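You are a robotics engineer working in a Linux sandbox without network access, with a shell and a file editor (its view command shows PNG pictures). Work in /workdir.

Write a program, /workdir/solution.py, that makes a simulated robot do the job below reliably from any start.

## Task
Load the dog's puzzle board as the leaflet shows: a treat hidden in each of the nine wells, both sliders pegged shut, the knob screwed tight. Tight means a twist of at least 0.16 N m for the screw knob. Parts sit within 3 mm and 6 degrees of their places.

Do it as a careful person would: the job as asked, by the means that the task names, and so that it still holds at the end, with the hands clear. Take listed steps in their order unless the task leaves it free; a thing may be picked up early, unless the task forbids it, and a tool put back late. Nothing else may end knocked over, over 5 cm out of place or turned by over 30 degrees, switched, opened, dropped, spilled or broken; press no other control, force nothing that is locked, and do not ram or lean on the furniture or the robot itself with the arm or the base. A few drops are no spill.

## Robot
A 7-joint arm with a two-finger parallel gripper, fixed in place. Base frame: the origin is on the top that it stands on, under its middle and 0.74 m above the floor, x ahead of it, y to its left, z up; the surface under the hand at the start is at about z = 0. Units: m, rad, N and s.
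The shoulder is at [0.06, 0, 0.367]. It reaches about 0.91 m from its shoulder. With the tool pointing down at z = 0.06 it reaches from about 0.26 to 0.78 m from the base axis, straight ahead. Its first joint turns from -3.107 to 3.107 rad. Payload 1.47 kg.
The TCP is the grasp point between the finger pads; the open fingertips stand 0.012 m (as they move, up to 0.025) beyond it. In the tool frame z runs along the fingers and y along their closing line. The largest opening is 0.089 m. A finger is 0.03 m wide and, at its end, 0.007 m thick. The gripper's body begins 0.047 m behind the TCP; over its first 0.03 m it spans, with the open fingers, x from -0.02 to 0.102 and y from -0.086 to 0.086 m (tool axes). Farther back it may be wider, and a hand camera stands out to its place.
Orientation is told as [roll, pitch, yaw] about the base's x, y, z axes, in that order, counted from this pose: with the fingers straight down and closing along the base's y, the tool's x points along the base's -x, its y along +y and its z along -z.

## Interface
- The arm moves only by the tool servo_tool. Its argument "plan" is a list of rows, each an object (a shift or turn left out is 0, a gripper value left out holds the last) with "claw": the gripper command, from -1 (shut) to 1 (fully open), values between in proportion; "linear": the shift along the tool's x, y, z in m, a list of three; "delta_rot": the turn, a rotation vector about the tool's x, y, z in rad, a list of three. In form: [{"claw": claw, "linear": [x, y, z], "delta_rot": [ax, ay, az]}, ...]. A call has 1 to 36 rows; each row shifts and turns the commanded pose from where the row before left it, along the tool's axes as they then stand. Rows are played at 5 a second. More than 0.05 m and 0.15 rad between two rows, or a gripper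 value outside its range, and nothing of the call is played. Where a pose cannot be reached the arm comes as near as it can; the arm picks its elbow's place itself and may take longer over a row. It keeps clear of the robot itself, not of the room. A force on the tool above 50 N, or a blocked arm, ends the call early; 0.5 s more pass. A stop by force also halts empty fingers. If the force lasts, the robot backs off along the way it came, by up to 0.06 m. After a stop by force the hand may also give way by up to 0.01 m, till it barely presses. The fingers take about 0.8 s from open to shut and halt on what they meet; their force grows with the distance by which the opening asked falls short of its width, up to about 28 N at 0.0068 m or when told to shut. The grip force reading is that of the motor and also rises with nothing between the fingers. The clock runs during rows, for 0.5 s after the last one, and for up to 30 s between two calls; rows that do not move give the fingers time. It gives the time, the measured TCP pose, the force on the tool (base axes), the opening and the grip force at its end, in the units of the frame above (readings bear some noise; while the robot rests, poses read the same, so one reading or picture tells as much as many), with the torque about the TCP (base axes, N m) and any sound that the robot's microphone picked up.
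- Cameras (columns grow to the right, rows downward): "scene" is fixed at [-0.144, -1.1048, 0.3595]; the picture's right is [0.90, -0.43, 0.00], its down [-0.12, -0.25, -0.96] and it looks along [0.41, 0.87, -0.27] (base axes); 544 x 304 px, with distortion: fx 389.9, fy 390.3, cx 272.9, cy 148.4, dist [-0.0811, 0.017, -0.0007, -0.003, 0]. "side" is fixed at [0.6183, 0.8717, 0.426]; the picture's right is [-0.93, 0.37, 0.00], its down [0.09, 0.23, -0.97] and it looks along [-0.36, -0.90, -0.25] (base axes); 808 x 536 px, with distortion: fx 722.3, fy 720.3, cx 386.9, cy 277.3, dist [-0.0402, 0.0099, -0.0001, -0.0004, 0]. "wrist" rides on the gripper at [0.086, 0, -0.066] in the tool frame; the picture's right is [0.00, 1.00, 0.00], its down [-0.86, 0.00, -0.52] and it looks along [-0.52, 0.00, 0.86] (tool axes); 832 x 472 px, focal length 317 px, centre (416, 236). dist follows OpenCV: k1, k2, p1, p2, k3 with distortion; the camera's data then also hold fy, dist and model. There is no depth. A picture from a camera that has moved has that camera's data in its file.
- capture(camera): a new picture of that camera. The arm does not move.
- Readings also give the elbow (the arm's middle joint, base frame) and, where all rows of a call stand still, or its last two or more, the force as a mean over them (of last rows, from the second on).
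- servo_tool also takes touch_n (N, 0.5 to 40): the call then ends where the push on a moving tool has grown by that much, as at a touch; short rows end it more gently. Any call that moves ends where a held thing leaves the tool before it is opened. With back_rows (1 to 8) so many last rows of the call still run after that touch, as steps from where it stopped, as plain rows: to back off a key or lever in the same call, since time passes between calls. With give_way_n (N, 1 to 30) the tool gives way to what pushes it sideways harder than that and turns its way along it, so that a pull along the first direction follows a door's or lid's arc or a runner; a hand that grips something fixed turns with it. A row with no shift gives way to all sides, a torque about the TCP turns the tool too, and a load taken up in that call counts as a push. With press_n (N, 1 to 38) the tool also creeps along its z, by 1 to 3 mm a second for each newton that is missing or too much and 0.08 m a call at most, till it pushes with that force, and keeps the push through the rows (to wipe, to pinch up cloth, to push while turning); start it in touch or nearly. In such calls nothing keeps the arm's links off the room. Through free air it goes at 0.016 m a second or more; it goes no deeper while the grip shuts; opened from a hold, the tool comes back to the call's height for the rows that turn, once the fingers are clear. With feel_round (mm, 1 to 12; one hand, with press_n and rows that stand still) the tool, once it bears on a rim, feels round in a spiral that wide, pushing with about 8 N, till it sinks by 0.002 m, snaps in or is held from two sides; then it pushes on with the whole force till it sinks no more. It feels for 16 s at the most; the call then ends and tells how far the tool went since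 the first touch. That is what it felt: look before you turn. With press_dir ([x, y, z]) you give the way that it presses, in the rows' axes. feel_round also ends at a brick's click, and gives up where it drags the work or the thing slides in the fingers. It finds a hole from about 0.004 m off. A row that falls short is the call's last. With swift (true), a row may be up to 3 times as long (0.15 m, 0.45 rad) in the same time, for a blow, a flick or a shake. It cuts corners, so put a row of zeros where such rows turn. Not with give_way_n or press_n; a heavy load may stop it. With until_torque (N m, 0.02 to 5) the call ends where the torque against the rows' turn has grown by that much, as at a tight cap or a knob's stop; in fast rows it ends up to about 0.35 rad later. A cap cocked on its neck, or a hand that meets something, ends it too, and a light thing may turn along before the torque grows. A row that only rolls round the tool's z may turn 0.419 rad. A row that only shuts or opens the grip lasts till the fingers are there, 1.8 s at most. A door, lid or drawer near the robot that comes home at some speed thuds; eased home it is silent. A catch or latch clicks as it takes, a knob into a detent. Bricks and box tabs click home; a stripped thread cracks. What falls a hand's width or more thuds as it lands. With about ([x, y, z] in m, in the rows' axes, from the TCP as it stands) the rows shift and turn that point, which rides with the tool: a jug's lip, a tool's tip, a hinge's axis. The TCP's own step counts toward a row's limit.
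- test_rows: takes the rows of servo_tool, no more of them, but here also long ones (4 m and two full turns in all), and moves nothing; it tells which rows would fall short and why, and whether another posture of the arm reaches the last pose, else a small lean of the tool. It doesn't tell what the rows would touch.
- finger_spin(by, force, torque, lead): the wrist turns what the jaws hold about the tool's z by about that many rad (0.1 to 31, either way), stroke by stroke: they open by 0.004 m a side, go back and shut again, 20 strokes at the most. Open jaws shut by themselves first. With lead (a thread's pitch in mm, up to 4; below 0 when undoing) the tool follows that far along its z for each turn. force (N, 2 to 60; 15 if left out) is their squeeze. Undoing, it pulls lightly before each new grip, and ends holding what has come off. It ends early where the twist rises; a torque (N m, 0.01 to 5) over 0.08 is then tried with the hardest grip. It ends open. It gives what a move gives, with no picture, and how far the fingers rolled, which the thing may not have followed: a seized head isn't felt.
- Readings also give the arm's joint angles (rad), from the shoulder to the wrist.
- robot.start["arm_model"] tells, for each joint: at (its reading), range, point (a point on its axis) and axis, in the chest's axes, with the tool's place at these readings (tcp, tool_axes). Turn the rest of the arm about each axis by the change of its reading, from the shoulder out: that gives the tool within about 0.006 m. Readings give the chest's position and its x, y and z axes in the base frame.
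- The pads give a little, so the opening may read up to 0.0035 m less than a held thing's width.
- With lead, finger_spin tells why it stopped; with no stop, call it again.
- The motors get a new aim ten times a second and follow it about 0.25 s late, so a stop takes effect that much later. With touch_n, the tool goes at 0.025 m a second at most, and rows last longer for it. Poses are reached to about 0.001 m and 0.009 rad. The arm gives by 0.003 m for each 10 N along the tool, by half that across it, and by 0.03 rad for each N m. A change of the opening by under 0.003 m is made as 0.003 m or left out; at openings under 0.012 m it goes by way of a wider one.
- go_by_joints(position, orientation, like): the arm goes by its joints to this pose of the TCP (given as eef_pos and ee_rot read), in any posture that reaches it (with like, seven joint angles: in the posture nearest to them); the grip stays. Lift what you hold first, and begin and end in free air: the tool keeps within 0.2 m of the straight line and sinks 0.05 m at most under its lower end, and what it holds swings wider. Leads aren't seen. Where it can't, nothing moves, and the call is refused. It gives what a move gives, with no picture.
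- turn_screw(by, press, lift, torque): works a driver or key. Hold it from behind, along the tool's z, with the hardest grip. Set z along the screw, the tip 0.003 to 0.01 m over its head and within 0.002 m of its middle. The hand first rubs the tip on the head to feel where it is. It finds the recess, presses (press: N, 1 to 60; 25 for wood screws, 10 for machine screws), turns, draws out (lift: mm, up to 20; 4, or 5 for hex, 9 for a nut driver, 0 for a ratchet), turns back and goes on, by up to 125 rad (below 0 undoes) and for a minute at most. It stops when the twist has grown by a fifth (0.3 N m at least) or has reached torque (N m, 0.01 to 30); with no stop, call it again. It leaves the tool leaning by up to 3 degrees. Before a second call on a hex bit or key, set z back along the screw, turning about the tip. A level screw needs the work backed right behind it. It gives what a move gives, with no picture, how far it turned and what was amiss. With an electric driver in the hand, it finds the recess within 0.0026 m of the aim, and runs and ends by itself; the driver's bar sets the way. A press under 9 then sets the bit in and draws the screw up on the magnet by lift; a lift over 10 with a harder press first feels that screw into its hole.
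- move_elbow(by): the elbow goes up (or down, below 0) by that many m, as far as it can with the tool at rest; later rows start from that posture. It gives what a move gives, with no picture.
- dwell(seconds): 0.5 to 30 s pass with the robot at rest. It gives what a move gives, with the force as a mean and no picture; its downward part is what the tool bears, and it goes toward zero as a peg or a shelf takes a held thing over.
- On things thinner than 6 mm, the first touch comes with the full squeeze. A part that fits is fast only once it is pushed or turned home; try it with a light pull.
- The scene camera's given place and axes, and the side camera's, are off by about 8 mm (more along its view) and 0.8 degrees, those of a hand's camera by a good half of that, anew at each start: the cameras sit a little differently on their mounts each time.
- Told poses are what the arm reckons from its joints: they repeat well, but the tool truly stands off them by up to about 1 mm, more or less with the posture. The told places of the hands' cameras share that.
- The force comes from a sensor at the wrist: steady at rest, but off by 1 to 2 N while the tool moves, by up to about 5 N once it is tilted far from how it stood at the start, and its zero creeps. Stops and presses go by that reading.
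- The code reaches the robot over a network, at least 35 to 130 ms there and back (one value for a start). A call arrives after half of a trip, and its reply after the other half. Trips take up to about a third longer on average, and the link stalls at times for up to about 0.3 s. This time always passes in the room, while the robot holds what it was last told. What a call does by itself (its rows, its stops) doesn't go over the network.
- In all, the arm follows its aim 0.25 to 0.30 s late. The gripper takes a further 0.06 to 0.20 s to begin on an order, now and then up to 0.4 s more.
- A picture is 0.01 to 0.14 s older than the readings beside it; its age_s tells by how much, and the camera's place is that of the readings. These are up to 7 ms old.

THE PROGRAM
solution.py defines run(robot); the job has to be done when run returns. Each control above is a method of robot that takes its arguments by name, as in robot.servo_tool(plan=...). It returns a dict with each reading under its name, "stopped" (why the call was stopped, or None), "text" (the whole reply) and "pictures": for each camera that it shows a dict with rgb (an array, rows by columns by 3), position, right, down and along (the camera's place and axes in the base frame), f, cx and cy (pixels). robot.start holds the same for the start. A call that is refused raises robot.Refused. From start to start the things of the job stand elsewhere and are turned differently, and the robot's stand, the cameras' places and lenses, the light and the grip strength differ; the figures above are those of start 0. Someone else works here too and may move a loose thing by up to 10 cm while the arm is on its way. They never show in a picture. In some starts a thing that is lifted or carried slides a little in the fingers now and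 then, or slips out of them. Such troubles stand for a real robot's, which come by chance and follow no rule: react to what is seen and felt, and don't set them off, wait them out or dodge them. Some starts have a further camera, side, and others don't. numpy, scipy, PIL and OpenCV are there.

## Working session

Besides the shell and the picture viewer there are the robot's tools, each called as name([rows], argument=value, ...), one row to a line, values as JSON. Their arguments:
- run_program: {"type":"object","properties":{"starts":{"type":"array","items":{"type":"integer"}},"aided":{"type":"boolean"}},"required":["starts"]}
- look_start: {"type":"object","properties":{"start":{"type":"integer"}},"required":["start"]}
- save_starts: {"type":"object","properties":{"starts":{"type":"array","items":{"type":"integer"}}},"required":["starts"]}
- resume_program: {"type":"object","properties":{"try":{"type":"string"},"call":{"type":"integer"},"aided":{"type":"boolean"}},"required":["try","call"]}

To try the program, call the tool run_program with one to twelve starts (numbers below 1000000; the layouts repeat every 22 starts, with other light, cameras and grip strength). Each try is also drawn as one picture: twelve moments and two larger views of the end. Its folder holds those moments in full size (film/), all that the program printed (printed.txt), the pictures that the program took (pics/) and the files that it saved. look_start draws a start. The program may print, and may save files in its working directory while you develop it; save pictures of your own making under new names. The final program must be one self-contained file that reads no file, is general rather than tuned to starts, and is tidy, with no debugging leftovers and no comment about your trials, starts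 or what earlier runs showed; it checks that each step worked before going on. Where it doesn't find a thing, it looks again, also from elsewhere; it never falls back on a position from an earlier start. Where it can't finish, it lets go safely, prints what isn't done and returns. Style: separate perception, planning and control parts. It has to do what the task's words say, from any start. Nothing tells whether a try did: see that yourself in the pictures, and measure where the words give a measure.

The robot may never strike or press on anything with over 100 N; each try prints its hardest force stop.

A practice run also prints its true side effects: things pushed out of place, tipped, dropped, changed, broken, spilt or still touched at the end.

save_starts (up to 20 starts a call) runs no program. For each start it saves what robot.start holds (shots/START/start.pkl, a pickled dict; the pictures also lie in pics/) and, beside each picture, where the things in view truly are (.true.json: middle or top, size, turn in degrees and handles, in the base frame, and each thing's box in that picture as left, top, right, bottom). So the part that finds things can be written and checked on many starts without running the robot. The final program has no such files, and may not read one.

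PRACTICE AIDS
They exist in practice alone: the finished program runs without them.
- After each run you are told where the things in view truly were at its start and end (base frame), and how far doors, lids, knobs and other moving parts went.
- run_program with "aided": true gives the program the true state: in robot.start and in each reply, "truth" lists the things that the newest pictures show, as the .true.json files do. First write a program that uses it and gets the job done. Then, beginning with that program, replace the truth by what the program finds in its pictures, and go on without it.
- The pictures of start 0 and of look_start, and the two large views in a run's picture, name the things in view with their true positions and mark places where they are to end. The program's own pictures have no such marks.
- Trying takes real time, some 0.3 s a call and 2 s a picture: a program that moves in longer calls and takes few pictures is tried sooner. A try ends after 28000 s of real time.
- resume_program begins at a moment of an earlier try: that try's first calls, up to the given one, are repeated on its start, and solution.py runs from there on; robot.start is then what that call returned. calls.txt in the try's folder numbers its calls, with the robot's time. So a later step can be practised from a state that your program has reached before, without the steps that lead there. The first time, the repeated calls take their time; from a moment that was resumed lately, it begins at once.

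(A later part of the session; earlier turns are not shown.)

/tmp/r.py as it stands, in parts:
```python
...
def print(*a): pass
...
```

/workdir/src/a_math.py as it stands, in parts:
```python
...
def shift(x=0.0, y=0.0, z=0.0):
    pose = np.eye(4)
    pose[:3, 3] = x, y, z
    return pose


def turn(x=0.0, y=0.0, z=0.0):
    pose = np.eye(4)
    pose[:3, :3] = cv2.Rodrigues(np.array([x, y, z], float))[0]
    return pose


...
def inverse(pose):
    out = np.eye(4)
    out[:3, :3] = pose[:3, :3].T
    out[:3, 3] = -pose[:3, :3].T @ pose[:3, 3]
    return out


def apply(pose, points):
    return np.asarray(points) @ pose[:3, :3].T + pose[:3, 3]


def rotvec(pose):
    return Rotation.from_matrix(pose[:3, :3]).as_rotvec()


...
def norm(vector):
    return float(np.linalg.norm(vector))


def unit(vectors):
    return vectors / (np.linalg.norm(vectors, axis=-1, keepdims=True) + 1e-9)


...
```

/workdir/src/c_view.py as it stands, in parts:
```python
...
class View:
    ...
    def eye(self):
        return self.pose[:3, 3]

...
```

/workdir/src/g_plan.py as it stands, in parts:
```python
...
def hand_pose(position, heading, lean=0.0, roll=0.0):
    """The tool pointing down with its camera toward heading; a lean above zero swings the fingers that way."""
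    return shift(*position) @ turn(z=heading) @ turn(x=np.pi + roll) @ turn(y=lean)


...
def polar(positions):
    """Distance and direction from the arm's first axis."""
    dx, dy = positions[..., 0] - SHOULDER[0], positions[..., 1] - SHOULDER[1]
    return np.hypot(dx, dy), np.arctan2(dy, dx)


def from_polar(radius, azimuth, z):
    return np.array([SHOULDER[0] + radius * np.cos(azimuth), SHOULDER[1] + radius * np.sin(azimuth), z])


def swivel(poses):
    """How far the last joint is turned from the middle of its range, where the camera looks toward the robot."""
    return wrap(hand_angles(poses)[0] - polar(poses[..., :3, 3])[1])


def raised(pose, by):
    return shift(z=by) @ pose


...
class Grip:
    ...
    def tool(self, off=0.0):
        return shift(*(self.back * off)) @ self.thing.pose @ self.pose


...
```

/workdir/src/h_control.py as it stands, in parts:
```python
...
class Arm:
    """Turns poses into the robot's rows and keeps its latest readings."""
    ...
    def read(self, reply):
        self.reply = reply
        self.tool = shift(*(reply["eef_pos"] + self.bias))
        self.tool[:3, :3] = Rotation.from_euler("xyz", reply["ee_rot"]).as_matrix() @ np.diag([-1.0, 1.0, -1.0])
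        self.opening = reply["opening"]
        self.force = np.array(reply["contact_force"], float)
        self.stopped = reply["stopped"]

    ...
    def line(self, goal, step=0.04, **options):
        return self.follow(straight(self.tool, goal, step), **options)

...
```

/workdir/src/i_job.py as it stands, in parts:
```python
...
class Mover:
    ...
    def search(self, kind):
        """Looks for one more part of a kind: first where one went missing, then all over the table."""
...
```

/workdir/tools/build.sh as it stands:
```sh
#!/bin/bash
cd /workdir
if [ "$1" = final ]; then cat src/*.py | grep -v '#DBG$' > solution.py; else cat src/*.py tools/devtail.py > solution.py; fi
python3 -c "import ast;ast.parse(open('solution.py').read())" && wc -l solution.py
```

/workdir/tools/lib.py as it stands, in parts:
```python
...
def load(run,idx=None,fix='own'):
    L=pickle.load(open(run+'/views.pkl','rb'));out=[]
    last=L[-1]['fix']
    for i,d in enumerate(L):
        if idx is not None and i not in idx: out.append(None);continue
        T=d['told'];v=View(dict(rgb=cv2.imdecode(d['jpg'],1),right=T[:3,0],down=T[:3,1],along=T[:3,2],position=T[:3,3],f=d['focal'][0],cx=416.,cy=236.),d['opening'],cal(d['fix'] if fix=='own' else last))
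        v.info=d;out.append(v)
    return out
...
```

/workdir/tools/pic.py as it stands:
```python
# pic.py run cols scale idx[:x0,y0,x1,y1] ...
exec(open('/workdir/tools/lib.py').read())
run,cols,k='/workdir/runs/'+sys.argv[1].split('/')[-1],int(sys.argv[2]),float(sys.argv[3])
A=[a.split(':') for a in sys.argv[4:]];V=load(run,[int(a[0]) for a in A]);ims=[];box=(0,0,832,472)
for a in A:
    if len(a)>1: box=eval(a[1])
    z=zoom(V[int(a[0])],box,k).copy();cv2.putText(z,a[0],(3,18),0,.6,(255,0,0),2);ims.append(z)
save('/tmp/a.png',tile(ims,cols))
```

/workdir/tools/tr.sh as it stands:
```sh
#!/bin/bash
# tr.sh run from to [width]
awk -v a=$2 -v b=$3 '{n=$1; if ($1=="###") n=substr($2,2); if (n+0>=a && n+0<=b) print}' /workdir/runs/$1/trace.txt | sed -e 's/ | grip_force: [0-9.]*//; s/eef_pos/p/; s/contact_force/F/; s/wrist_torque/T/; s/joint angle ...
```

```bash
cd /workdir && python3 - <<'E'
import pickle,numpy as np
np.set_printoptions(suppress=True,precision=4,linewidth=200)
for s in (0,6):
    d=pickle.load(open(f'shots/{s}/start.pkl','rb'))
    print([k for k in d]); 
    m=d['arm_model']; print(type(m), m if s==0 else '')
    print({k:d[k] for k in d if 'chest' in k})
E
grep -h go_by_joints runs/017_start{4,15}/trace.txt | cut -c1-520; tools/tr.sh 017_start15 1 1; grep -hE '^(1|384) ' runs/017_start{15,10}/trace.txt | cut -c1-80; tail -3 runs/017_start10/trace.txt | cut -c1-330
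```

```text
['stopped', 'text', 'clock', 'eef_pos', 'ee_rot', 'contact_force', 'wrist_torque', 'opening', 'grip_force', 'joint angles', 'elbow', 'chest position', 'chest axes', 'pictures', 'arm_model']
<class 'dict'> {'at': [-1.61373, -0.22218, 0.07505, 2.43805, 0.02007, 0.92468, 1.58912], 'range': [[-3.05433, 3.05433], [-2.02458, 2.05949], [-3.05433, 3.05433], [-0.05236, 3.15905], [-3.05433, 3.05433], [-1.65806, 3.10669], [-3.05433, 3.05433]], 'point': [[0.06, 0.0, 0.0], [0.06, 0.0, 0.0], [0.0628, 0.0645, 0.2858], [0.0645, 0.0133, 0.2974], [0.0718, -0.3068, 0.1532], [0.0718, -0.3068, 0.1532], [0.0732, -0.3829, 0.0563]], 'axis': [[0.0, 0.0, 1.0], [0.9991, -0.0429, 0.0], [0.0095, 0.2202, 0.9754], [0.9994, 0.0302, -0.0165], [0.0142, -0.7987, -0.6015], [0.9998, 0.0181, -0.0005], [-0.0004, -0.0007, -1.0]], 'slides': [False, False, False, False, False, False, False], 'tcp': [0.0731, -0.383, -0.0935], 'tool_axes': [[-1.0, 0.0001, 0.0004], [0.0001, 1.0, -0.0007], [-0.0004, -0.0007, -1.0]]}
{'chest position': [-0.0, 0.0001, 0.3672], 'chest axes': [[1.0, 0.0, 0.0], [0.0, 1.0, 0.0], [0.0, 0.0, 1.0]]}
['stopped', 'text', 'clock', 'eef_pos', 'ee_rot', 'contact_force', 'wrist_torque', 'opening', 'grip_force', 'joint angles', 'elbow', 'chest position', 'chest axes', 'pictures', 'arm_model']
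<class 'dict'> 
{'chest position': [-0.0001, -0.0001, 0.3671], 'chest axes': [[1.0, 0.0, 0.0], [0.0, 1.0, 0.0], [0.0, 0.0, 1.0]]}
2 go_by_joints {'position': [0.21840298429678323, -0.3672989171858162, 0.4], 'orientation': [1.1102230246251565e-16, 0.30000000000000027, 1.9779610748613647], 'like': [np.float64(-1.1636315787284284), -0.3, 0.0, 2.2, 0.0, 1.0, -0.0]} -> clock: 4.5 | eef_pos: [0.2183, -0.3669, 0.3998] | ee_rot: [0.002, 0.302, 1.976] | contact_force: [0.0, 0.2, -0.1] | wrist_torque: [-0.03, 0.0, 0.0] | opening: 0.0888 | grip_force: 0.1 | joint angles: [-1.173, -0.504, 0.009, 2.4, 0.002, 0.944, 0.0]
382 go_by_joints {'position': [0.4168973068812306, -0.0471626159253775, 0.34], 'orientation': [2.220446049250313e-16, 0.20000000000000018, 3.0102077187618317], 'like': [np.float64(-0.1313849348279613), -0.3, 0.0, 2.2, 0.0, 1.0, -0.0]} -> clock: 670.5 | eef_pos: [0.4166, -0.0472, 0.3399] | ee_rot: [-0.002, 0.197, 3.012] | contact_force: [0.4, 0.3, 0.0] | wrist_torque: [-0.03, 0.05, 0.0] | opening: 0.0888 | grip_force: 0.1 | joint angles: [0.22, -0.569, -0.314, 2.553, -0.222, 0.946, 0.178]
2 go_by_joints {'position': [0.24539999999999998, -0.3695, 0.4], 'orientation': [2.220446049250313e-16, 0.30000000000000004, 2.0358502524800226], 'like': [np.float64(-1.105742401109771), -0.3, 0.0, 2.2, 0.0, 1.0, -0.0]} -> clock: 4.4 | eef_pos: [0.2455, -0.3694, 0.4002] | ee_rot: [0.003, 0.304, 2.04] | contact_force: [0.0, -0.1, 0.2] | wrist_torque: [0.01, 0.04, 0.0] | opening: 0.0887 | grip_force: 0.0 | joint angles: [-1.194, -0.457, 0.077, 2.363, 0.045, 0.932, -0.04]
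56 go_by_joints {'position': [0.3594041696199108, 0.19989282932164346, 0.34], 'orientation': [0.0, 0.19999999999999996, -2.552919672674565], 'like': [np.float64(0.588672980915228), -0.3, 0.0, 2.2, 0.0, 1.0, -0.0]} -> clock: 70.2 | eef_pos: [0.3593, 0.1998, 0.3403] | ee_rot: [-0.003, 0.201, -2.555] | contact_force: [-0.4, 0.0, -0.3] | wrist_torque: [0.01, -0.07, 0.0] | opening: 0.0295 | grip_force: 0.0 | joint angles: [0.304, -0.56, 0.255, 2.557, 0.185, 0.935, -0.148] | stops so far: 16
1 {'plan': 3,'claw': 1.0} -> p: [0.2452,-0.3694,0.3997] | r: [0.002,0.0,-0.001] | F: [-0.2,0.1,0.1] | T: [-0.01,-0.03,0.0] | o: 0.0887 | J: [-1.171,-0.222,0.058,2.065,0.014,1.299,2.025]
1 servo_tool {'plan': 3, 'claw': 1.0} -> clock: 1.2 | eef_pos: [0.2452, -0.3694,
1 servo_tool {'plan': 4, 'claw': 1.0} -> clock: 1.5 | eef_pos: [0.1466, -0.3541,
384 test_rows {'plan': 6} -> every row is in reach
385 servo_tool {'plan': 6} -> clock: 666.6 | eef_pos: [0.4151, -0.0659, 0.3397] | ee_rot: [0.002, 0.195, 2.953] | contact_force: [-0.1, -0.4, 0.3] | wrist_torque: [0.06, 0.01, 0.02] | opening: 0.0888 | grip_force: 0.0 | joint angles: [-0.199, -0.534, 0.014, 2.553, 0.007, 0.925, 0.0]
386 go_by_joints {'position': [0.413862791762034, -0.06619006425725359, 0.34], 'orientation': [2.220446049250313e-16, 0.19999999999999996, 2.9566793766431863], 'like': [np.float64(-0.18491327694660709), -0.3, 0.0, 2.2, 0.0, 1.0, -0.0]} -> clock: 667.9 | eef_pos: [0.4135, -0.0661, 0.3406] | ee_rot: [0.0, 0.195, 2.952] | contact_f
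### [386 p70] Done: the board is loaded.
```

```bash
cd /workdir && tools/tr.sh 017_start4 381 381; tools/tr.sh 017_start15 55 55; cat > /tmp/kin.py <<'E'
class Chain:
    def __init__(self, start):
        model, chest = start["arm_model"], np.array(start["chest position"])
        self.at, self.range = np.array(model["at"]), np.array(model["range"])
        self.points, self.axes = np.array(model["point"]) + chest, unit(np.array(model["axis"]))
        self.tool = shift(*(model["tcp"] + chest))
        self.tool[:3, :3] = Rotation.from_matrix(np.array(model["tool_axes"]).T).as_matrix()
    def forward(self, angles):
        pose, points, axes = np.eye(4), [], []
        for point, axis, change in zip(self.points, self.axes, angles - self.at):
            points.append(apply(pose, point)); axes.append(pose[:3, :3] @ axis)
            pose = pose @ shift(*point) @ turn(*(axis * change)) @ shift(*-point)
        pose = pose @ self.tool
        return pose, np.vstack([np.cross(axes, pose[:3, 3] - points).T, np.transpose(axes)])
    def solve(self, goal, angles, free=slice(None), rounds=30):
        angles = np.array(angles, float)
        for _ in range(rounds):
            pose, jac = self.forward(angles)
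            error = np.r_[(goal - pose)[:3, 3], rotvec(goal @ inverse(pose))]
            jac = jac[:, free]
            step = jac.T @ np.linalg.solve(jac @ jac.T + 1e-5 * np.eye(6), error)
            angles[free] += step * min(1, 0.3 / (np.abs(step).max() + 1e-9))
        return angles, norm(error)
E
cat > /tmp/k.py <<'E'
exec(open('/workdir/tools/lib.py').read()); exec(open('/tmp/kin.py').read())
np.set_printoptions(precision=3)
c=Chain(pickle.load(open('shots/6/start.pkl','rb')))
print(c.forward(np.array([0.253,-0.038,0.501,3.035,0.119,0.143,-0.195]))[0][:3,3], '[0.2437,0.1591,0.0865]')
free=[0,1,3,4,5,6]
for r,z in ((0.22,0.085),(0.25,0.085),(0.25,0.13),(0.31,0.085)):
    goal=hand_pose(from_polar(r,0,z),0); print('r',r,z)
    q,e=c.solve(goal,[0,0.1,0,2.8,0,0.3,0],free); prev=q
    for j3 in (0,-0.3,-0.6,-0.9,-1.1,-1.3,-1.5,-1.7):
        for s in np.linspace(q[2],j3,6):
            q[0]-=s-q[2]; q[2]=s; q,e=c.solve(goal,q,free,8)
        J=c.forward(q)[1]*np.r_[1,1,1,.25,.25,.25][:,None]
        dev=[ (c.forward(prev+(q-prev)*t)[0]-goal)[:3,3]*1e3 for t in (.5,)][0]
        print(q,round(e,4),'sv',np.linalg.svd(J)[1][-3:],'mid',dev); prev=q.copy()
E
python3 /tmp/k.py
```

```text
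381 {'plan': 13} -> p: [0.4167,-0.0457,0.3405] | r: [0.007,0.199,3.011] | F: [0.1,0.5,-0.2] | T: [-0.06,0.01,0.0] | o: 0.0888 | J: [-0.012,-0.545,-0.099,2.559,-0.08,0.927,0.07]
55 {'plan': 8} -> p: [0.3585,0.1988,0.341] | r: [-0.003,0.203,-2.555] | F: [-0.5,0.4,-0.2] | T: [-0.05,-0.09,-0.01] | o: 0.0295 | J: [0.079,-0.609,0.449,2.552,0.337,0.972,-0.274]
[0.243 0.159 0.086] [0.2437,0.1591,0.0865]
r 0.22 0.085
[ 0.    -0.082  0.     3.111 -0.     0.113  0.001] 0.0 sv [0.145 0.088 0.025] mid [ 0.  0. -0.]
[ 0.223 -0.083 -0.3    3.107 -0.213  0.116  0.135] 0.0 sv [0.13  0.087 0.025] mid [0.361 0.074 0.152]
[ 0.456 -0.087 -0.6    3.098 -0.403  0.125  0.258] 0.0 sv [0.12  0.082 0.025] mid [0.34  0.156 0.177]
[ 0.697 -0.098 -0.9    3.085 -0.579  0.14   0.374] 0.0 sv [0.116 0.076 0.025] mid [0.382 0.173 0.252]
[ 0.858 -0.113 -1.1    3.073 -0.701  0.156  0.456] 0.0 sv [0.115 0.072 0.025] mid [0.23  0.091 0.179]
[ 1.016 -0.142 -1.3    3.057 -0.842  0.183  0.552] 0.0 sv [0.115 0.068 0.024] mid [0.341 0.145 0.308]
[ 1.162 -0.215 -1.5    3.03  -1.042  0.249  0.692] 0.0 sv [0.116 0.064 0.025] mid [0.557 0.433 0.716]
[ 1.136 -1.126 -1.7    2.972 -1.617  1.111  0.948] 0.0 sv [0.152 0.1   0.084] mid [-12.242   9.658   4.644]
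r 0.25 0.085
[ 0.    -0.008  0.     3.012 -0.     0.137  0.001] 0.0 sv [0.15  0.103 0.026] mid [ 0. -0. -0.]
[ 0.295 -0.008 -0.3    3.012 -0.017  0.137  0.012] 0.0 sv [0.144 0.104 0.024] mid [ 0.026 -0.003  0.022]
[ 0.588 -0.009 -0.6    3.012 -0.037  0.137  0.025] 0.0 sv [0.135 0.107 0.018] mid [ 0.035 -0.01   0.03 ]
[ 0.879 -0.012 -0.9    3.011 -0.066  0.138  0.045] 0.0 sv [0.13  0.11  0.013] mid [ 0.063 -0.018  0.053]
[ 1.069 -0.015 -1.1    3.011 -0.099  0.138  0.066] 0.0 sv [0.127 0.111 0.01 ] mid [ 0.054 -0.011  0.045]
[ 1.25  -0.023 -1.3    3.01  -0.156  0.139  0.105] 0.0 sv [0.126 0.112 0.007] mid [ 0.11  -0.011  0.088]
[ 1.412 -0.04  -1.5    3.005 -0.279  0.144  0.188] 0.0 sv [0.125 0.11  0.006] mid [0.27  0.032 0.199]
[ 1.522 -0.094 -1.7    2.985 -0.578  0.172  0.393] 0.0 sv [0.127 0.099 0.01 ] mid [0.758 0.618 0.553]
r 0.25 0.13
[ 0.    -0.275  0.     3.023 -0.     0.394  0.   ] 0.0 sv [0.137 0.113 0.079] mid [0. 0. 0.]
[ 0.233 -0.283 -0.3    3.019 -0.213  0.401  0.141] 0.0 sv [0.133 0.111 0.076] mid [0.479 0.026 0.613]
[ 0.467 -0.311 -0.6    3.008 -0.43   0.427  0.285] 0.0 sv [0.13  0.105 0.071] mid [0.548 0.068 0.768]
[ 0.703 -0.373 -0.9    2.988 -0.662  0.482  0.443] 0.0 sv [0.129 0.096 0.068] mid [0.721 0.105 1.211]
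[ 0.862 -0.456 -1.1    2.968 -0.84   0.555  0.566] 0.0 sv [0.129 0.092 0.068] mid [0.425 0.087 0.95 ]
[ 1.02  -0.635 -1.3    2.938 -1.063  0.712  0.718] 0.0 sv [0.131 0.098 0.072] mid [0.409 0.212 1.906]
[ 1.175 -1.326 -1.5    2.893 -1.441  1.351  0.921] 0.0 sv [0.17  0.126 0.097] mid [-2.419  0.393  6.365]
[ 1.136 -2.625 -1.7    2.932 -2.032  2.563  0.748] 0.0 sv [0.184 0.144 0.044] mid [ 2.771 -8.168 -6.026]
r 0.31 0.085
[ 0.     0.124  0.     2.813 -0.     0.205  0.   ] 0.0 sv [0.169 0.118 0.042] mid [0. 0. 0.]
[ 0.347  0.132 -0.3    2.809  0.188  0.21  -0.134] 0.0 sv [0.165 0.121 0.039] mid [-0.419  0.017 -0.538]
[ 0.701  0.161 -0.6    2.798  0.412  0.228 -0.296] 0.0 sv [0.157 0.123 0.035] mid [-0.766 -0.043 -0.886]
[ 1.067  0.244 -0.9    2.768  0.726  0.29  -0.523] 0.0 sv [0.154 0.113 0.037] mid [-2.29  -0.797 -2.127]
[ 1.313  0.385 -1.1    2.732  1.004  0.408 -0.72 ] 0.0 sv [0.156 0.1   0.05 ] mid [-3.245 -1.694 -2.308]
[ 1.547  0.743 -1.3    2.689  1.331  0.736 -0.915] 0.0 sv [0.159 0.109 0.086] mid [-9.211 -5.295 -5.212]
[ 1.762  1.958 -1.5    2.676  1.772  1.888 -0.965] 0.0719 sv [0.22  0.166 0.097] mid [-18.995 -17.708  -6.217]
[ 1.274  3.758 -1.7    2.732  4.222  2.404  0.762] 0.1176 sv [0.198 0.175 0.061] mid [152.453   5.342  99.357]
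```

```bash
cd /workdir && cat > dev.py <<'E'
exec(open('/tmp/kin.py').read())
def _run(robot):
    arm=Arm(robot); c=Chain(robot.start); free=[0,1,3,4,5,6]
    def J(): return np.array(arm.reply['joint angles'])
    def want(goal,j3):
        q=np.array([polar(goal[:3,3])[1],0.0,0,2.7,0,0.5,-float(swivel(goal))]); q,e=c.solve(goal,q,free)
        for s in np.linspace(0,j3,6):
            q[0]-=s-q[2]; q[2]=s; q,e=c.solve(goal,q,free,8)
        return q
    def go(goal,like):
        a=Rotation.from_matrix(goal[:3,:3]@np.diag([-1.,1,-1])).as_euler('xyz'); t=arm.reply['clock']
        try: arm.read(robot.go_by_joints(position=goal[:3,3].tolist(),orientation=a.tolist(),like=[float(x) for x in like]))
        except robot.Refused as e: print('refused',e); return
        print('like',np.round(like,2),'got',J().round(2),'dt',round(arm.reply['clock']-t,1),'err',((arm.tool-goal)[:3,3]*1e3).round(1),arm.stopped)
    arm.line(raised(arm.tool,0.1))
    for r,z in ((0.42,0.34),(0.25,0.2),(0.25,0.13),(0.42,0.13)):
        goal=hand_pose(from_polar(r,0.6,z),0.6); print('pose',r,z)
        for j3 in (0,-0.3,-0.8,0.3,0,0):
            go(goal,want(goal,j3))
        for by in (-0.005,-0.01,0.2):
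            arm.read(robot.move_elbow(by=by)); print('elbow',by,J().round(2),arm.reply['elbow'])
E
tools/build.sh
```

```text
2181 solution.py
```

run_program(starts=[6], aided=true)

```text
start 6: the program ran to its end; ended at 50 s after 37 calls; force stops 0; side effects: none; picture: runs/018_start6/film.png
truly, at the start (base frame, m): puzzle board middle [0.248, 0.159, 0.031], turned -88.0 degrees; liver treat middle [0.171, 0.509, 0.012], turned -86.0 degrees; liver treat middle [0.182, 0.465, 0.012], turned -69.0 degrees; liver treat middle [0.194, 0.42, 0.012], turned -75.0 degrees; liver treat middle [0.215, 0.521, 0.012], turned -81.0 degrees; liver treat middle [0.227, 0.477, 0.012], turned -64.0 degrees; liver treat middle [0.238, 0.432, 0.012], turned -70.0 degrees; liver treat middle [0.26, 0.533, 0.012], turned -76.0 degrees; liver treat middle [0.271, 0.488, 0.012], turned -82.0 degrees; liver treat middle [0.283, 0.444, 0.012], turned -65.0 degrees; cover cup middle [0.421, 0.001, 0.024], turned -1.0 degrees; cover cup middle [0.366, -0.143, 0.024], turned -26.0 degrees; cover cup middle [0.415, -0.262, 0.024], turned -11.0 degrees; bone block middle [0.268, -0.057, 0.013], turned -87.0 degrees; bone block middle [0.287, -0.144, 0.013], turned -108.0 degrees; slider lid middle [0.154, -0.07, 0.016], turned -117.0 degrees
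truly, at the end (base frame, m): puzzle board middle [0.248, 0.159, 0.031], turned -88.0 degrees; liver treat middle [0.171, 0.509, 0.012], turned -86.0 degrees; liver treat middle [0.182, 0.465, 0.012], turned -69.0 degrees; liver treat middle [0.194, 0.42, 0.012], turned -75.0 degrees; liver treat middle [0.215, 0.521, 0.012], turned -81.0 degrees; liver treat middle [0.227, 0.477, 0.012], turned -64.0 degrees; liver treat middle [0.238, 0.432, 0.012], turned -70.0 degrees; liver treat middle [0.26, 0.533, 0.012], turned -76.0 degrees; liver treat middle [0.271, 0.488, 0.012], turned -82.0 degrees; liver treat middle [0.283, 0.444, 0.012], turned -65.0 degrees; cover cup middle [0.421, 0.001, 0.024], turned -1.0 degrees; cover cup middle [0.366, -0.143, 0.024], turned -26.0 degrees; cover cup middle [0.415, -0.262, 0.024], turned -11.0 degrees; bone block middle [0.268, -0.057, 0.013], turned -87.0 degrees; bone block middle [0.287, -0.144, 0.013], turned -108.0 degrees; slider lid middle [0.154, -0.07, 0.016], turned -117.0 degrees
real 30 cpu 1
```

```bash
cd /workdir && cat runs/018_start6/log.txt | sed 's/  */ /g' | cut -c1-190
```

```text
[1 p-1] pose 0.42 0.34
[2 p-1] like [ 0.6 -0.17 0. 2.19 0. 1.12 0. ] got [ 0.62 -0.17 -0.02 2.19 -0. 1.13 0. ] dt 3.5 err [-0.3 -0. -0.3] None
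[3 p-1] like [ 0.92 -0.18 -0.3 2.19 -0.06 1.13 0.05] got [ 0.88 -0.18 -0.26 2.19 -0.05 1.13 0.04] dt 1.1 err [-0.4 0.2 0. ] None
[4 p-1] like [ 1.46 -0.25 -0.8 2.18 -0.2 1.14 0.16] got [ 1.39 -0.23 -0.73 2.18 -0.17 1.14 0.14] dt 1.4 err [0.1 0.3 0.2] None
[5 p-1] like [ 0.28 -0.18 0.3 2.19 0.06 1.13 -0.05] got [ 0.29 -0.18 0.29 2.19 0.06 1.12 -0.05] dt 2.0 err [-0. 0.2 0.2] None
[6 p-1] like [ 0.6 -0.17 0. 2.19 0. 1.12 0. ] got [ 0.58 -0.18 0.02 2.19 0. 1.12 -0. ] dt 1.1 err [-0.1 0.4 0.1] None
[7 p-1] like [ 0.6 -0.17 0. 2.19 0. 1.12 0. ] got [ 0.58 -0.18 0.02 2.19 0. 1.12 -0. ] dt 0.8 err [-0.1 0.5 0.2] None
[8 p-1] elbow -0.005 [ 0.58 -0.18 0.02 2.19 0. 1.12 -0. ] [0.0598, 0.001, 0.665]
[9 p-1] elbow -0.01 [ 1.48 -0.26 -0.81 2.19 -0.21 1.14 0.17] [0.094, -0.0439, 0.659]
[10 p-1] elbow 0.2 [ 0.89 -0.18 -0.27 2.19 -0.05 1.12 0.04] [0.069, -0.0111, 0.6641]
[10 p-1] pose 0.25 0.2
[11 p-1] like [ 0.6 -0.59 0. 2.97 0. 0.77 0. ] got [ 0.61 -0.59 -0.01 2.97 -0. 0.77 0. ] dt 1.8 err [-0.5 -0.1 0. ] None
[12 p-1] like [ 0.85 -0.61 -0.3 2.96 -0.24 0.78 0.18] got [ 0.87 -0.61 -0.33 2.96 -0.26 0.79 0.19] dt 1.2 err [-0. 0.2 0.3] None
[13 p-1] like [ 1.29 -0.77 -0.8 2.93 -0.67 0.93 0.5 ] got [ 1.31 -0.78 -0.83 2.92 -0.69 0.94 0.51] dt 1.3 err [ 0.6 -0.3 -0.2] None
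[14 p-1] like [ 0.35 -0.61 0.3 2.96 0.24 0.78 -0.18] got [ 0.35 -0.61 0.29 2.96 0.24 0.78 -0.18] dt 2.1 err [ 0.4 -0.5 -0.7] None
[15 p-1] like [ 0.6 -0.59 0. 2.97 0. 0.77 0. ] got [ 0.61 -0.59 -0.01 2.97 -0.01 0.76 0. ] dt 1.1 err [ 0.1 -0.2 -0.4] None
[16 p-1] like [ 0.6 -0.59 0. 2.97 0. 0.77 0. ] got [ 0.6 -0.59 -0. 2.97 -0. 0.76 0. ] dt 1.0 err [ 0.3 -0.1 -0.2] None
[17 p-1] elbow -0.005 [ 0.6 -0.59 -0. 2.97 -0. 0.76 0. ] [-0.039, -0.068, 0.6389]
[18 p-1] elbow -0.01 [ 0.91 -0.62 -0.37 2.96 -0.3 0.79 0.22] [-0.005, -0.1152, 0.6341]
[19 p-1] elbow 0.2 [ 0.69 -0.6 -0.11 2.97 -0.09 0.76 0.06] [-0.0299, -0.081, 0.639]
[19 p-1] pose 0.25 0.13
[20 p-1] like [ 0.6 -0.27 0. 3.02 -0. 0.39 0. ] got [ 0.6 -0.28 0. 3.02 0. 0.4 -0. ] dt 1.2 err [-0.1 0.5 0.8] None
[21 p-1] like [ 0.83 -0.28 -0.3 3.02 -0.21 0.4 0.14] got [ 0.81 -0.28 -0.26 3.02 -0.18 0.4 0.12] dt 1.2 err [0.1 0.5 0.5] None
[22 p-1] like [ 1.22 -0.35 -0.8 3. -0.58 0.46 0.39] got [ 1.27 -0.36 -0.86 2.99 -0.63 0.47 0.42] dt 1.4 err [ 0.3 -0.4 0. ] None
[23 p-1] like [ 0.37 -0.28 0.3 3.02 0.21 0.4 -0.14] got [ 0.38 -0.28 0.29 3.02 0.21 0.4 -0.13] dt 2.1 err [ 0.2 0. -0.1] None
[24 p-1] like [ 0.6 -0.27 0. 3.02 -0. 0.39 0. ] got [ 0.56 -0.28 0.05 3.02 0.03 0.39 -0.02] dt 1.1 err [ 0.2 0. -0.1] None
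[25 p-1] like [ 0.6 -0.27 0. 3.02 -0. 0.39 0. ] got [ 0.56 -0.28 0.05 3.02 0.03 0.39 -0.02] dt 0.8 err [0.3 0.1 0. ] None
[26 p-1] elbow -0.005 [ 0.56 -0.28 0.05 3.02 0.03 0.39 -0.02] [0.034, -0.013, 0.663]
[27 p-1] elbow -0.01 [ 0.07 -0.32 0.69 3. 0.5 0.44 -0.33] [0.0029, 0.03, 0.658]
[28 p-1] elbow 0.2 [ 0.35 -0.29 0.33 3.02 0.23 0.4 -0.15] [0.0221, 0.0041, 0.6621]
[28 p-1] pose 0.42 0.13
[29 p-1] like [0.6 0.22 0. 2.43 0. 0.49 0. ] got [ 0.57 0.22 0.02 2.43 -0. 0.49 0. ] dt 1.4 err [0.8 0.1 0.1] None
[30 p-1] like [ 0.91 0.23 -0.3 2.43 0.14 0.5 -0.1 ] got [ 0.91 0.22 -0.3 2.43 0.14 0.5 -0.11] dt 1.2 err [ 0.3 -0.2 0.6] None
[31 p-1] like [ 1.44 0.32 -0.8 2.42 0.45 0.54 -0.33] got [ 1.39 0.3 -0.75 2.42 0.42 0.54 -0.3 ] dt 1.3 err [-0.4 0.3 0.1] None
[32 p-1] like [ 0.29 0.23 0.3 2.43 -0.14 0.5 0.1 ] got [ 0.3 0.22 0.29 2.44 -0.13 0.49 0.1 ] dt 2.0 err [-0.4 -0.1 -0.3] None
[33 p-1] like [0.6 0.22 0. 2.43 0. 0.49 0. ] got [ 0.58 0.21 0.02 2.44 -0. 0.49 0. ] dt 1.2 err [-0.1 -0.3 0.1] None
[34 p-1] like [0.6 0.22 0. 2.43 0. 0.49 0. ] got [ 0.58 0.22 0.02 2.44 -0. 0.49 0.01] dt 0.8 err [-0.3 0.2 0. ] None
[35 p-1] elbow -0.005 [ 0.58 0.22 0.02 2.44 -0. 0.49 0.01] [0.1541, 0.063, 0.642]
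[36 p-1] elbow -0.01 [-0.12 0.28 0.69 2.42 -0.36 0.52 0.27] [0.184, 0.0179, 0.637]
[37 p-1] elbow 0.2 [ 0.37 0.22 0.22 2.44 -0.1 0.49 0.07] [0.1621, 0.052, 0.642]
```

```bash
cd /workdir && cat > /tmp/j.py <<'E'
import re,glob,numpy as np
np.set_printoptions(suppress=True,precision=2,linewidth=200)
rows=[];allq=[]
for f in glob.glob('runs/01[67]_*/trace.txt')+glob.glob('runs/00[9]_*/trace.txt')+glob.glob('runs/010_*/trace.txt'):
    prev=None
    for l in open(f):
        m=re.search(r'eef_pos: (\[.*?\]).*joint angles: (\[.*?\])',l)
        if not m or int(l.split()[0])>400: continue
        p,q=np.array(eval(m[1])),np.array(eval(m[2]))
        az=np.arctan2(p[1],p[0]-.06)
        allq.append(np.r_[q,'body' in l and 'blocked' in l])
        if prev is not None and l.split()[1]=='servo_tool': rows.append((q[2]-prev[1][2],az-prev[0],q[6]-prev[1][6],prev[1][2],prev[1][1],q[1],q[3],q[4]-prev[1][4]))
        prev=(az,q)
R=np.array(rows);print('dJ3 daz dJ7 J3 J2a J2b J4 dJ5');print(R[np.argsort(-R[:,0])[:14]]);print(R[np.argsort(R[:,0])[:6]])
Q=np.array(allq);B=Q[Q[:,7]>0];print('blocked',np.unique(B[:,1:6].round(1),axis=0))
ok=Q[(Q[:,7]==0)&(Q[:,3]>3.0)&(Q[:,2]>0.35)];print('free',np.unique(ok[:,2:4].round(2),axis=0)[::3].T)
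E
python3 /tmp/j.py
```

```text
dJ3 daz dJ7 J3 J2a J2b J4 dJ5
[[ 1.32  1.5   0.32 -2.65 -0.39 -0.55  3.07 -0.75]
 [ 1.05 -0.    0.19 -2.18 -0.1  -0.41  2.92 -0.29]
 [ 1.04  2.22  0.26 -0.36  0.03 -0.15  3.01  0.49]
 [ 0.98  1.86  0.68 -1.59 -0.28  0.13  2.77  1.39]
 [ 0.97  1.78  0.23  0.1   0.1  -0.04  2.95  0.3 ]
 [ 0.96  2.43  0.6  -0.09 -0.21  0.1   2.73 -0.15]
 [ 0.95  0.62 -1.57 -1.3  -0.59  0.73  1.8   1.52]
 [ 0.93  0.12 -1.73 -1.41 -0.64  0.75  1.81  1.53]
 [ 0.93 -0.    0.4  -2.64 -0.37 -0.13  3.1  -0.54]
 [ 0.85 -0.82 -1.31 -1.76  0.75  0.91  1.94 -0.25]
 [ 0.82 -0.   -0.57 -0.28  0.3  -0.02  3.05  0.78]
 [ 0.81  1.72 -0.38 -0.42 -0.06  0.09  2.9  -0.14]
 [ 0.81  1.42  0.3  -1.63  0.29  0.52  2.46 -0.25]
 [ 0.8  -0.   -0.47 -0.2   0.3   0.01  3.01  0.63]]
[[-1.72 -0.   -0.31 -0.04  0.09  0.75  3.01  0.55]
 [-1.59  0.   -0.2   0.06  0.23  0.75  3.04  0.41]
 [-1.46 -0.26  0.47 -1.04 -0.52 -0.76  1.81  0.42]
 [-1.31 -2.52 -0.51  0.99  0.07  0.05  2.73  0.21]
 [-1.19 -0.   -0.06 -0.38  0.24  0.73  3.01  0.19]
 [-1.19 -0.67  0.   -1.14 -0.41 -0.61  2.2   0.02]]
blocked [[-0.2  0.6  3.1  0.4  0.2]
 [-0.1  0.6  3.1  0.4  0.1]
 [-0.1  0.6  3.1  0.4  0.2]
 [-0.1  0.6  3.1  0.4  0.3]
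 [-0.1  0.7  3.1  0.4  0.2]
 [-0.1  0.8  3.   0.2  0.5]
 [ 0.   0.8  3.  -0.4  0.1]
 [ 0.   0.9  3.  -0.2  0.1]]
free [[0.35 0.38 0.39 0.39 0.4  0.41 0.43 0.44 0.46 0.46 0.48 0.49 0.5  0.53 0.54 0.55 0.56 0.59 0.6  0.62 0.65 0.68 0.73 0.76]
 [3.1  3.06 3.07 3.16 3.09 3.1  3.07 3.04 3.01 3.08 3.07 3.04 3.12 3.1  3.06 3.04 3.12 3.09 3.07 3.05 3.04 3.01 3.03 3.03]]
```

```bash
cd /workdir && tools/tr.sh 017_start11 72 86 250 | grep -v test_rows; tools/tr.sh 017_start11 152 157 250| grep -v test_rows; tools/tr.sh 017_start11 286 331 170 | grep -v '^[0-9]* {' | awk 'NR<8 || NR>44'
```

```text
72 capture {'camera': 'wrist'} -> pic 16 None
### [72 p16]    well 1.47 0.0
### [72 p16] fill ('treat under the bar',0.036)
74 {'plan': 7,'claw': -0.33} -> p: [0.2923,0.0747,0.0818] | r: [0.0,0.002,-3.121] | F: [0.1,-0.2,0.0] | T: [0.03,0.02,0.01] | o: 0.0301 | J: [0.375,-0.002,-0.066,3.03,-0.01,0.113,0.298]
75 capture {'camera': 'wrist'} -> pic 17 None
### [75 p17]   take [0.292 0.075 0.004] off 0.5 3 swivel/lean -0.28 -0.0 [0.375,-0.002,-0.066,3.03,-0.01,0.113,0.298]
76 {'plan': 3} -> p: [0.2932,0.0752,0.0531] | r: [0.002,-0.002,3.11] | F: [0.2,-0.1,0.2] | T: [0.02,0.03,0.01] | o: 0.0301 | J: [0.321,0.185,0.016,2.995,0.082,-0.037,0.284]
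77 {'plan': 5,'touch_n': 6} -> p: [0.2928,0.0746,0.0443] | r: [0.0,-0.003,3.112] | F: [0.1,-0.3,0.1] | T: [0.04,0.02,0.0] | o: 0.0301 | J: [0.304,0.239,0.03,2.986,0.079,-0.08,0.284] | stopped in row 5: touch
78 {'plan': 1,'claw': -0.33} -> p: [0.2928,0.0746,0.0445] | r: [0.002,-0.002,3.112] | F: [0.1,-0.2,0.1] | T: [0.03,0.03,0.0] | o: 0.0301 | J: [0.309,0.239,0.026,2.986,0.08,-0.08,0.284]
79 {'plan': 4} -> p: [0.2918,0.0745,0.0897] | r: [0.0,0.003,3.12] | F: [0.2,-0.3,0.1] | T: [0.04,0.03,-0.01] | o: 0.0301 | J: [0.398,-0.054,-0.099,3.039,-0.04,0.154,0.361]
### [79 p17] Setback: the fingers met something at the treat.
### [79 p17] fill ('treat under the bar',0.036)
81 {'plan': 3,'claw': -0.33} -> p: [0.2578,0.1291,0.0823] | r: [0.0,0.004,3.098] | F: [0.3,-0.3,0.0] | T: [0.05,0.05,0.0] | o: 0.0301 | J: [0.518,-0.021,0.061,3.056,0.0,0.105,0.625]
82 capture {'camera': 'wrist'} -> pic 18 None
### [82 p18]   take [0.257 0.129 0.004] off 0.5 2 swivel/lean -0.62 0.0 [0.518,-0.021,0.061,3.056,0.0,0.105,0.625]
83 {'plan': 3} -> p: [0.258,0.1299,0.0532] | r: [0.0,-0.005,3.122] | F: [0.2,-0.1,0.3] | T: [0.03,0.03,0.0] | o: 0.0301 | J: [0.567,0.175,-0.007,3.019,-0.063,-0.049,0.641]
84 {'plan': 5,'touch_n': 6} -> p: [0.2575,0.1304,0.044] | r: [0.002,-0.002,3.121] | F: [-0.2,-0.2,2.3] | T: [0.01,0.03,-0.01] | o: 0.0301 | J: [0.593,0.236,-0.024,3.009,-0.052,-0.101,0.642] | stopped in row 5: touch
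85 {'plan': 1,'claw': -0.33} -> p: [0.2574,0.1304,0.044] | r: [0.002,-0.002,3.13] | F: [0.3,-0.3,0.2] | T: [0.04,0.06,0.0] | o: 0.0301 | J: [0.593,0.236,-0.026,3.009,-0.056,-0.101,0.635]
86 {'plan': 4} -> p: [0.2564,0.1302,0.0884] | r: [-0.002,0.003,3.129] | F: [0.4,-0.2,0.1] | T: [0.04,0.06,-0.01] | o: 0.0301 | J: [0.545,-0.066,0.047,3.063,0.017,0.141,0.586]
### [86 p18] Setback: the fingers met something at the treat.
### [86 p18] fill ('treat under the bar',0.036)
152 {'plan': 17,'claw': -0.33} -> p: [0.2722,0.0918,0.08] | r: [0.006,0.302,-1.656] | F: [0.2,-0.3,0.0] | T: [0.04,0.03,0.0] | o: 0.0297 | J: [2.609,-0.016,-2.154,2.965,1.557,0.241,-2.566]
153 capture {'camera': 'wrist'} -> pic 31 None
### [153 p31]   take [0.275 0.099 0.004] off 2.9 1 swivel/lean 1.08 0.3 [2.609,-0.016,-2.154,2.965,1.557,0.241,-2.566]
154 {'plan': 3} -> p: [0.2754,0.0926,0.052] | r: [-0.004,0.298,-1.66] | F: [0.3,-0.3,0.0] | T: [0.04,0.04,0.01] | o: 0.0297 | J: [2.738,-0.311,-2.351,2.813,1.925,0.056,-3.056]
155 {'plan': 5,'touch_n': 6} -> p: [0.2754,0.0927,0.0431] | r: [-0.005,0.3,-1.668] | F: [0.1,-0.4,0.0] | T: [0.05,0.02,0.01] | o: 0.0297 | J: [3.06,-0.293,-2.667,2.805,1.958,0.148,-3.061] | out of reach,approached as far as the arm can: row 4 (row 4:
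156 {'plan': 1,'claw': -0.33} -> p: [0.2753,0.0927,0.0431] | r: [-0.005,0.3,-1.668] | F: [0.3,-0.3,0.2] | T: [0.03,0.04,0.02] | o: 0.0297 | J: [3.06,-0.293,-2.665,2.805,1.958,0.148,-3.061]
157 {'plan': 4} -> p: [0.2751,0.0927,0.0875] | r: [-0.007,0.299,-1.669] | F: [0.1,-0.2,-0.2] | T: [0.03,0.02,0.0] | o: 0.0297 | J: [2.822,0.051,-2.367,2.985,1.445,0.295,-2.435]
### [157 p31] Setback: the fingers met something at the treat.
### [157 p31] fill ('treat under a cup',0.0)
286 test_rows {'plan': 20} -> would fall short: row 18,19 (row 18: the arm is stretched; short by 0.019 m and 0.017 rad; another posture of the arm reaches the last pose)
287 test_rows {'plan': 18} -> would fall short: row 15,16,17 (row 15: the arm is stretched; short by 0.017 m and 0.035 rad; another posture of the arm reaches the last po
288 test_rows {'plan': 18} -> would fall short: row 15,16,17 (row 15: the arm is stretched; short by 0.03 m and 0.087 rad; another posture of the arm reaches the last pos
289 test_rows {'plan': 16} -> would fall short: row 15,16 (row 15: joint 7 at its end (1 is at the shoulder); short by 0.031 m and 0.017 rad; another posture of the arm r
290 test_rows {'plan': 17} -> would fall short: row 16,17 (row 16: joint 7 at its end (1 is at the shoulder); short by 0.034 m and 0.052 rad; another posture of the arm r
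291 test_rows {'plan': 17} -> would fall short: row 15,16,17 (row 15: joint 7 at its end (1 is at the shoulder); short by 0.036 m and 0.052 rad; another posture of the ar
292 test_rows {'plan': 19} -> would fall short: row 14,15,16,17,18 (row 14: joint 7 at its end (1 is at the shoulder); short by 0.003 m and 0.0 rad; another posture of th
331 go_by_joints {'position': [0.40722000527293595,-0.09506980560757614,0.34],'orientation': [2.220446049250313e-16,0.19999999999999996,2.8743398211724864],'like': [np.fl
### [331 p48] Setback: no way to a peg.
### [331 p48] fill ('peg',0.126)
```

```bash
cd /workdir && python3 tools/pic.py 017_start11 3 0.9 15:180,60,680,472 17 18 19 30 31 && python3 - <<'E'
import pickle,numpy as np
L=pickle.load(open('/workdir/runs/017_start11/views.pkl','rb'))
for i in (14,17,18,19,22,31):
    print(i,[ (t['name'][:5],np.round(t.get('middle'),3).tolist()) for t in L[i]['truth'] if ('treat' in t['name'] or 'tray' in t['name']) and t['middle'][1]>0.03])
E
```

```text
Traceback (most recent call last):
  File "<stdin>", line 4, in <module>
KeyError: 'middle'
```

View /tmp/a.png

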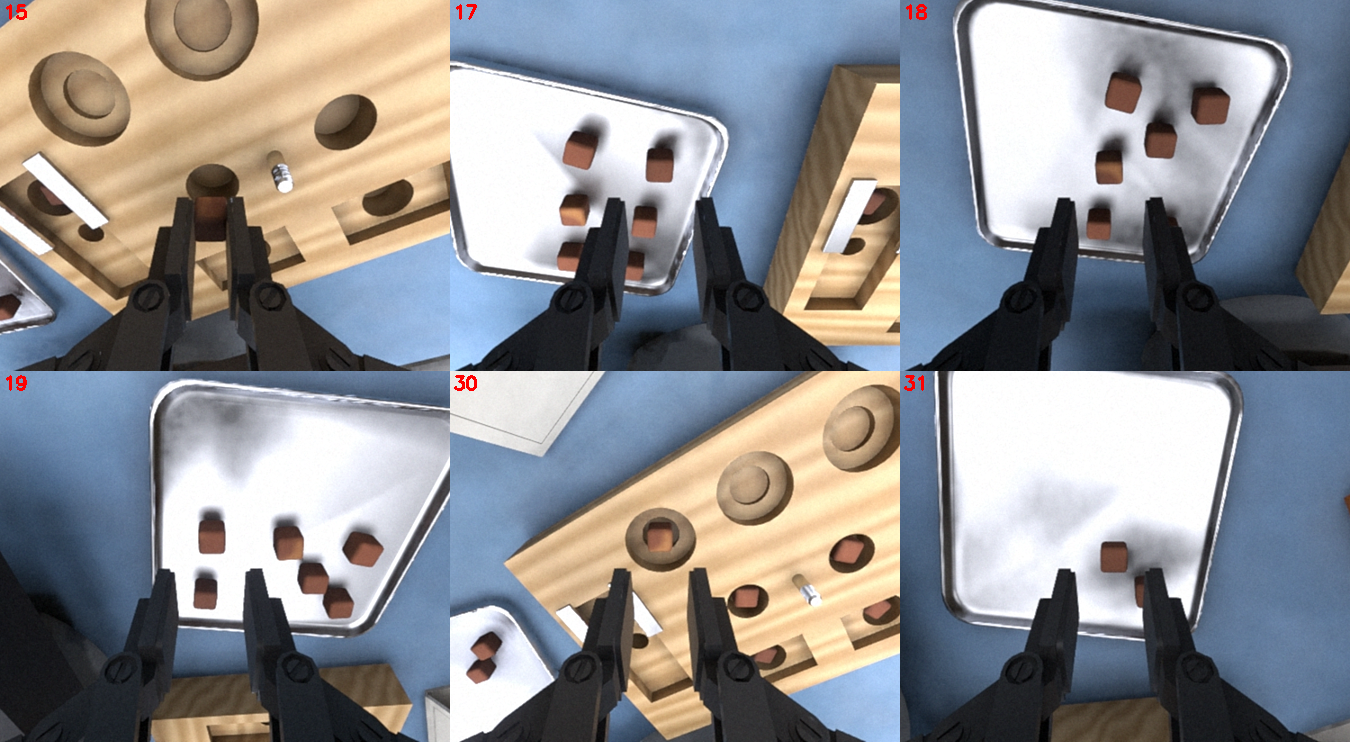

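```bash
cd /workdir && grep -B22 -m1 'no way to the place' runs/017_start10/trace.txt | cut -c1-150 | awk 'NR<4 || NR>17'; grep -B12 -m1 'no way to the place' runs/017_start6/trace.txt | cut -c1-170 | awk 'NR<3 || NR>9'; echo; for r in runs/01[67]_*; do grep -h '  down' $r/log.txt | awk '{print $1}' | tr -d '[' | awk -v r=$r 'NR>1 && $1==p+1 {print r, $1} {p=$1}'; done; cat runs/01[67]_*/log.txt | grep '  down' | grep -vc 'False\|True'; grep -A6 "cup', 0.064" runs/017_start4/log.txt | head -22 | cut -c1-150
```

```text
144 test_rows {'plan': 14} -> every row is in reach
145 servo_tool {'plan': 14} -> clock: 193.1 | eef_pos: [0.3612, -0.0331, 0.086] | ee_rot: [-0.004, -0.15, 3.009] | contact_force: [-0.1, -0.1, 0.1] | 
146 capture {'camera': 'wrist'} -> pic 29 None
155 servo_tool {'plan': 3} -> clock: 203.8 | eef_pos: [0.1353, 0.2353, 0.049] | ee_rot: [-0.004, -0.448, -1.904] | contact_force: [0.1, 0.0, 0.0] | wr
156 servo_tool {'plan': 5, 'touch_n': 6} -> clock: 205.6 | eef_pos: [0.1332, 0.2298, 0.0348] | ee_rot: [-0.004, -0.449, -1.896] | contact_force: [-0.5
157 servo_tool {'plan': 1, 'claw': -1.0} -> clock: 206.9 | eef_pos: [0.1332, 0.2296, 0.0347] | ee_rot: [-0.004, -0.449, -1.896] | contact_force: [-0.3
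### [157 p31]   gripped 0.0152 21.0 [-0.307 -0.9    0.216]
158 servo_tool {'plan': 4} -> clock: 208.4 | eef_pos: [0.1418, 0.2481, 0.0752] | ee_rot: [-0.004, -0.449, -1.896] | contact_force: [-0.3, -0.1, -0.1] 
### [158 p31] Setback: no way to the place of the treat under a cup.
182 capture {'camera': 'wrist'} -> pic 36 None
### [182 p36]    seat slider [1.   0.77 0.98 1.2  0.11]
188 servo_tool {'plan': 1, 'claw': -1.0} -> clock: 236.6 | eef_pos: [0.1619, -0.0706, 0.0441] | ee_rot: [0.0, -0.448, 2.934] | contact_force: [0.0, 0.1, 0.5] | mean force
### [188 p37]   gripped 0.016 28.3 [-0.139  1.171 -0.279]
189 servo_tool {'plan': 4} -> clock: 238.1 | eef_pos: [0.1807, -0.0755, 0.0848] | ee_rot: [-0.002, -0.448, 2.934] | contact_force: [0.2, 0.5, 0.2] | wrist_torque: [-0.11,
### [189 p37] Setback: no way to the place of the slider.

runs/016_start4 240
runs/017_start10 345
runs/017_start11 260
runs/017_start11 261
runs/017_start11 376
runs/017_start11 377
runs/017_start13 318
runs/017_start13 319
runs/017_start4 183
runs/017_start4 304
runs/017_start4 305
71
[152 p32] fill ('treat under a cup', 0.064)
[155 p33]   take [0.156 0.202 0.004] off 3.5 10 swivel/lean -0.07 -0.55 [0.902, 0.34, 0.197, 2.496, -0.059, 0.862, 0.091]
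[158 p33]   gripped 0.0149 27.9 [-0.801  0.021 -0.225]
[162 p34]    held treat 0.96 [-0.759  0.     0.177] [0.053 0.    0.   ]
[162 p34]   aim [ 0.274 -0.066  0.   ] -100.41 swivel 0.04 [0.019, 0.473, -0.483, 2.297, 0.234, 0.993, -0.22]
[166 p34]   down [-0.264  0.174 -0.02 ] False
[169 p35]    well 2.28 0.0
--
[355 p66] fill ('cup', 0.064)
[358 p67]   take [ 0.347 -0.371 -0.   ] off 0.6 0 swivel/lean 0.09 0.0 [-0.304, 0.499, -0.583, 2.222, 0.525, 0.555, -0.466]
[361 p67]   gripped 0.0156 27.9 [-0.296 -0.089 -0.513]
[365 p68]    held cup 0.86 [-0.169  0.371  0.244] [-0.008  0.003  0.102]
[365 p68]   aim [ 0.271 -0.065 -0.   ] -100.58 swivel 0.03 [0.166, -0.023, -0.66, 2.855, -0.047, 0.305, -0.002]
[369 p68]   down [0.44 0.26 0.11] stopped in row 9: the force on the tool changed by as much as was aske [-0.1  0.1  0.7]
[372 p69]    seat cup [0.88 1.   0.95 0.74 0.  ]
```

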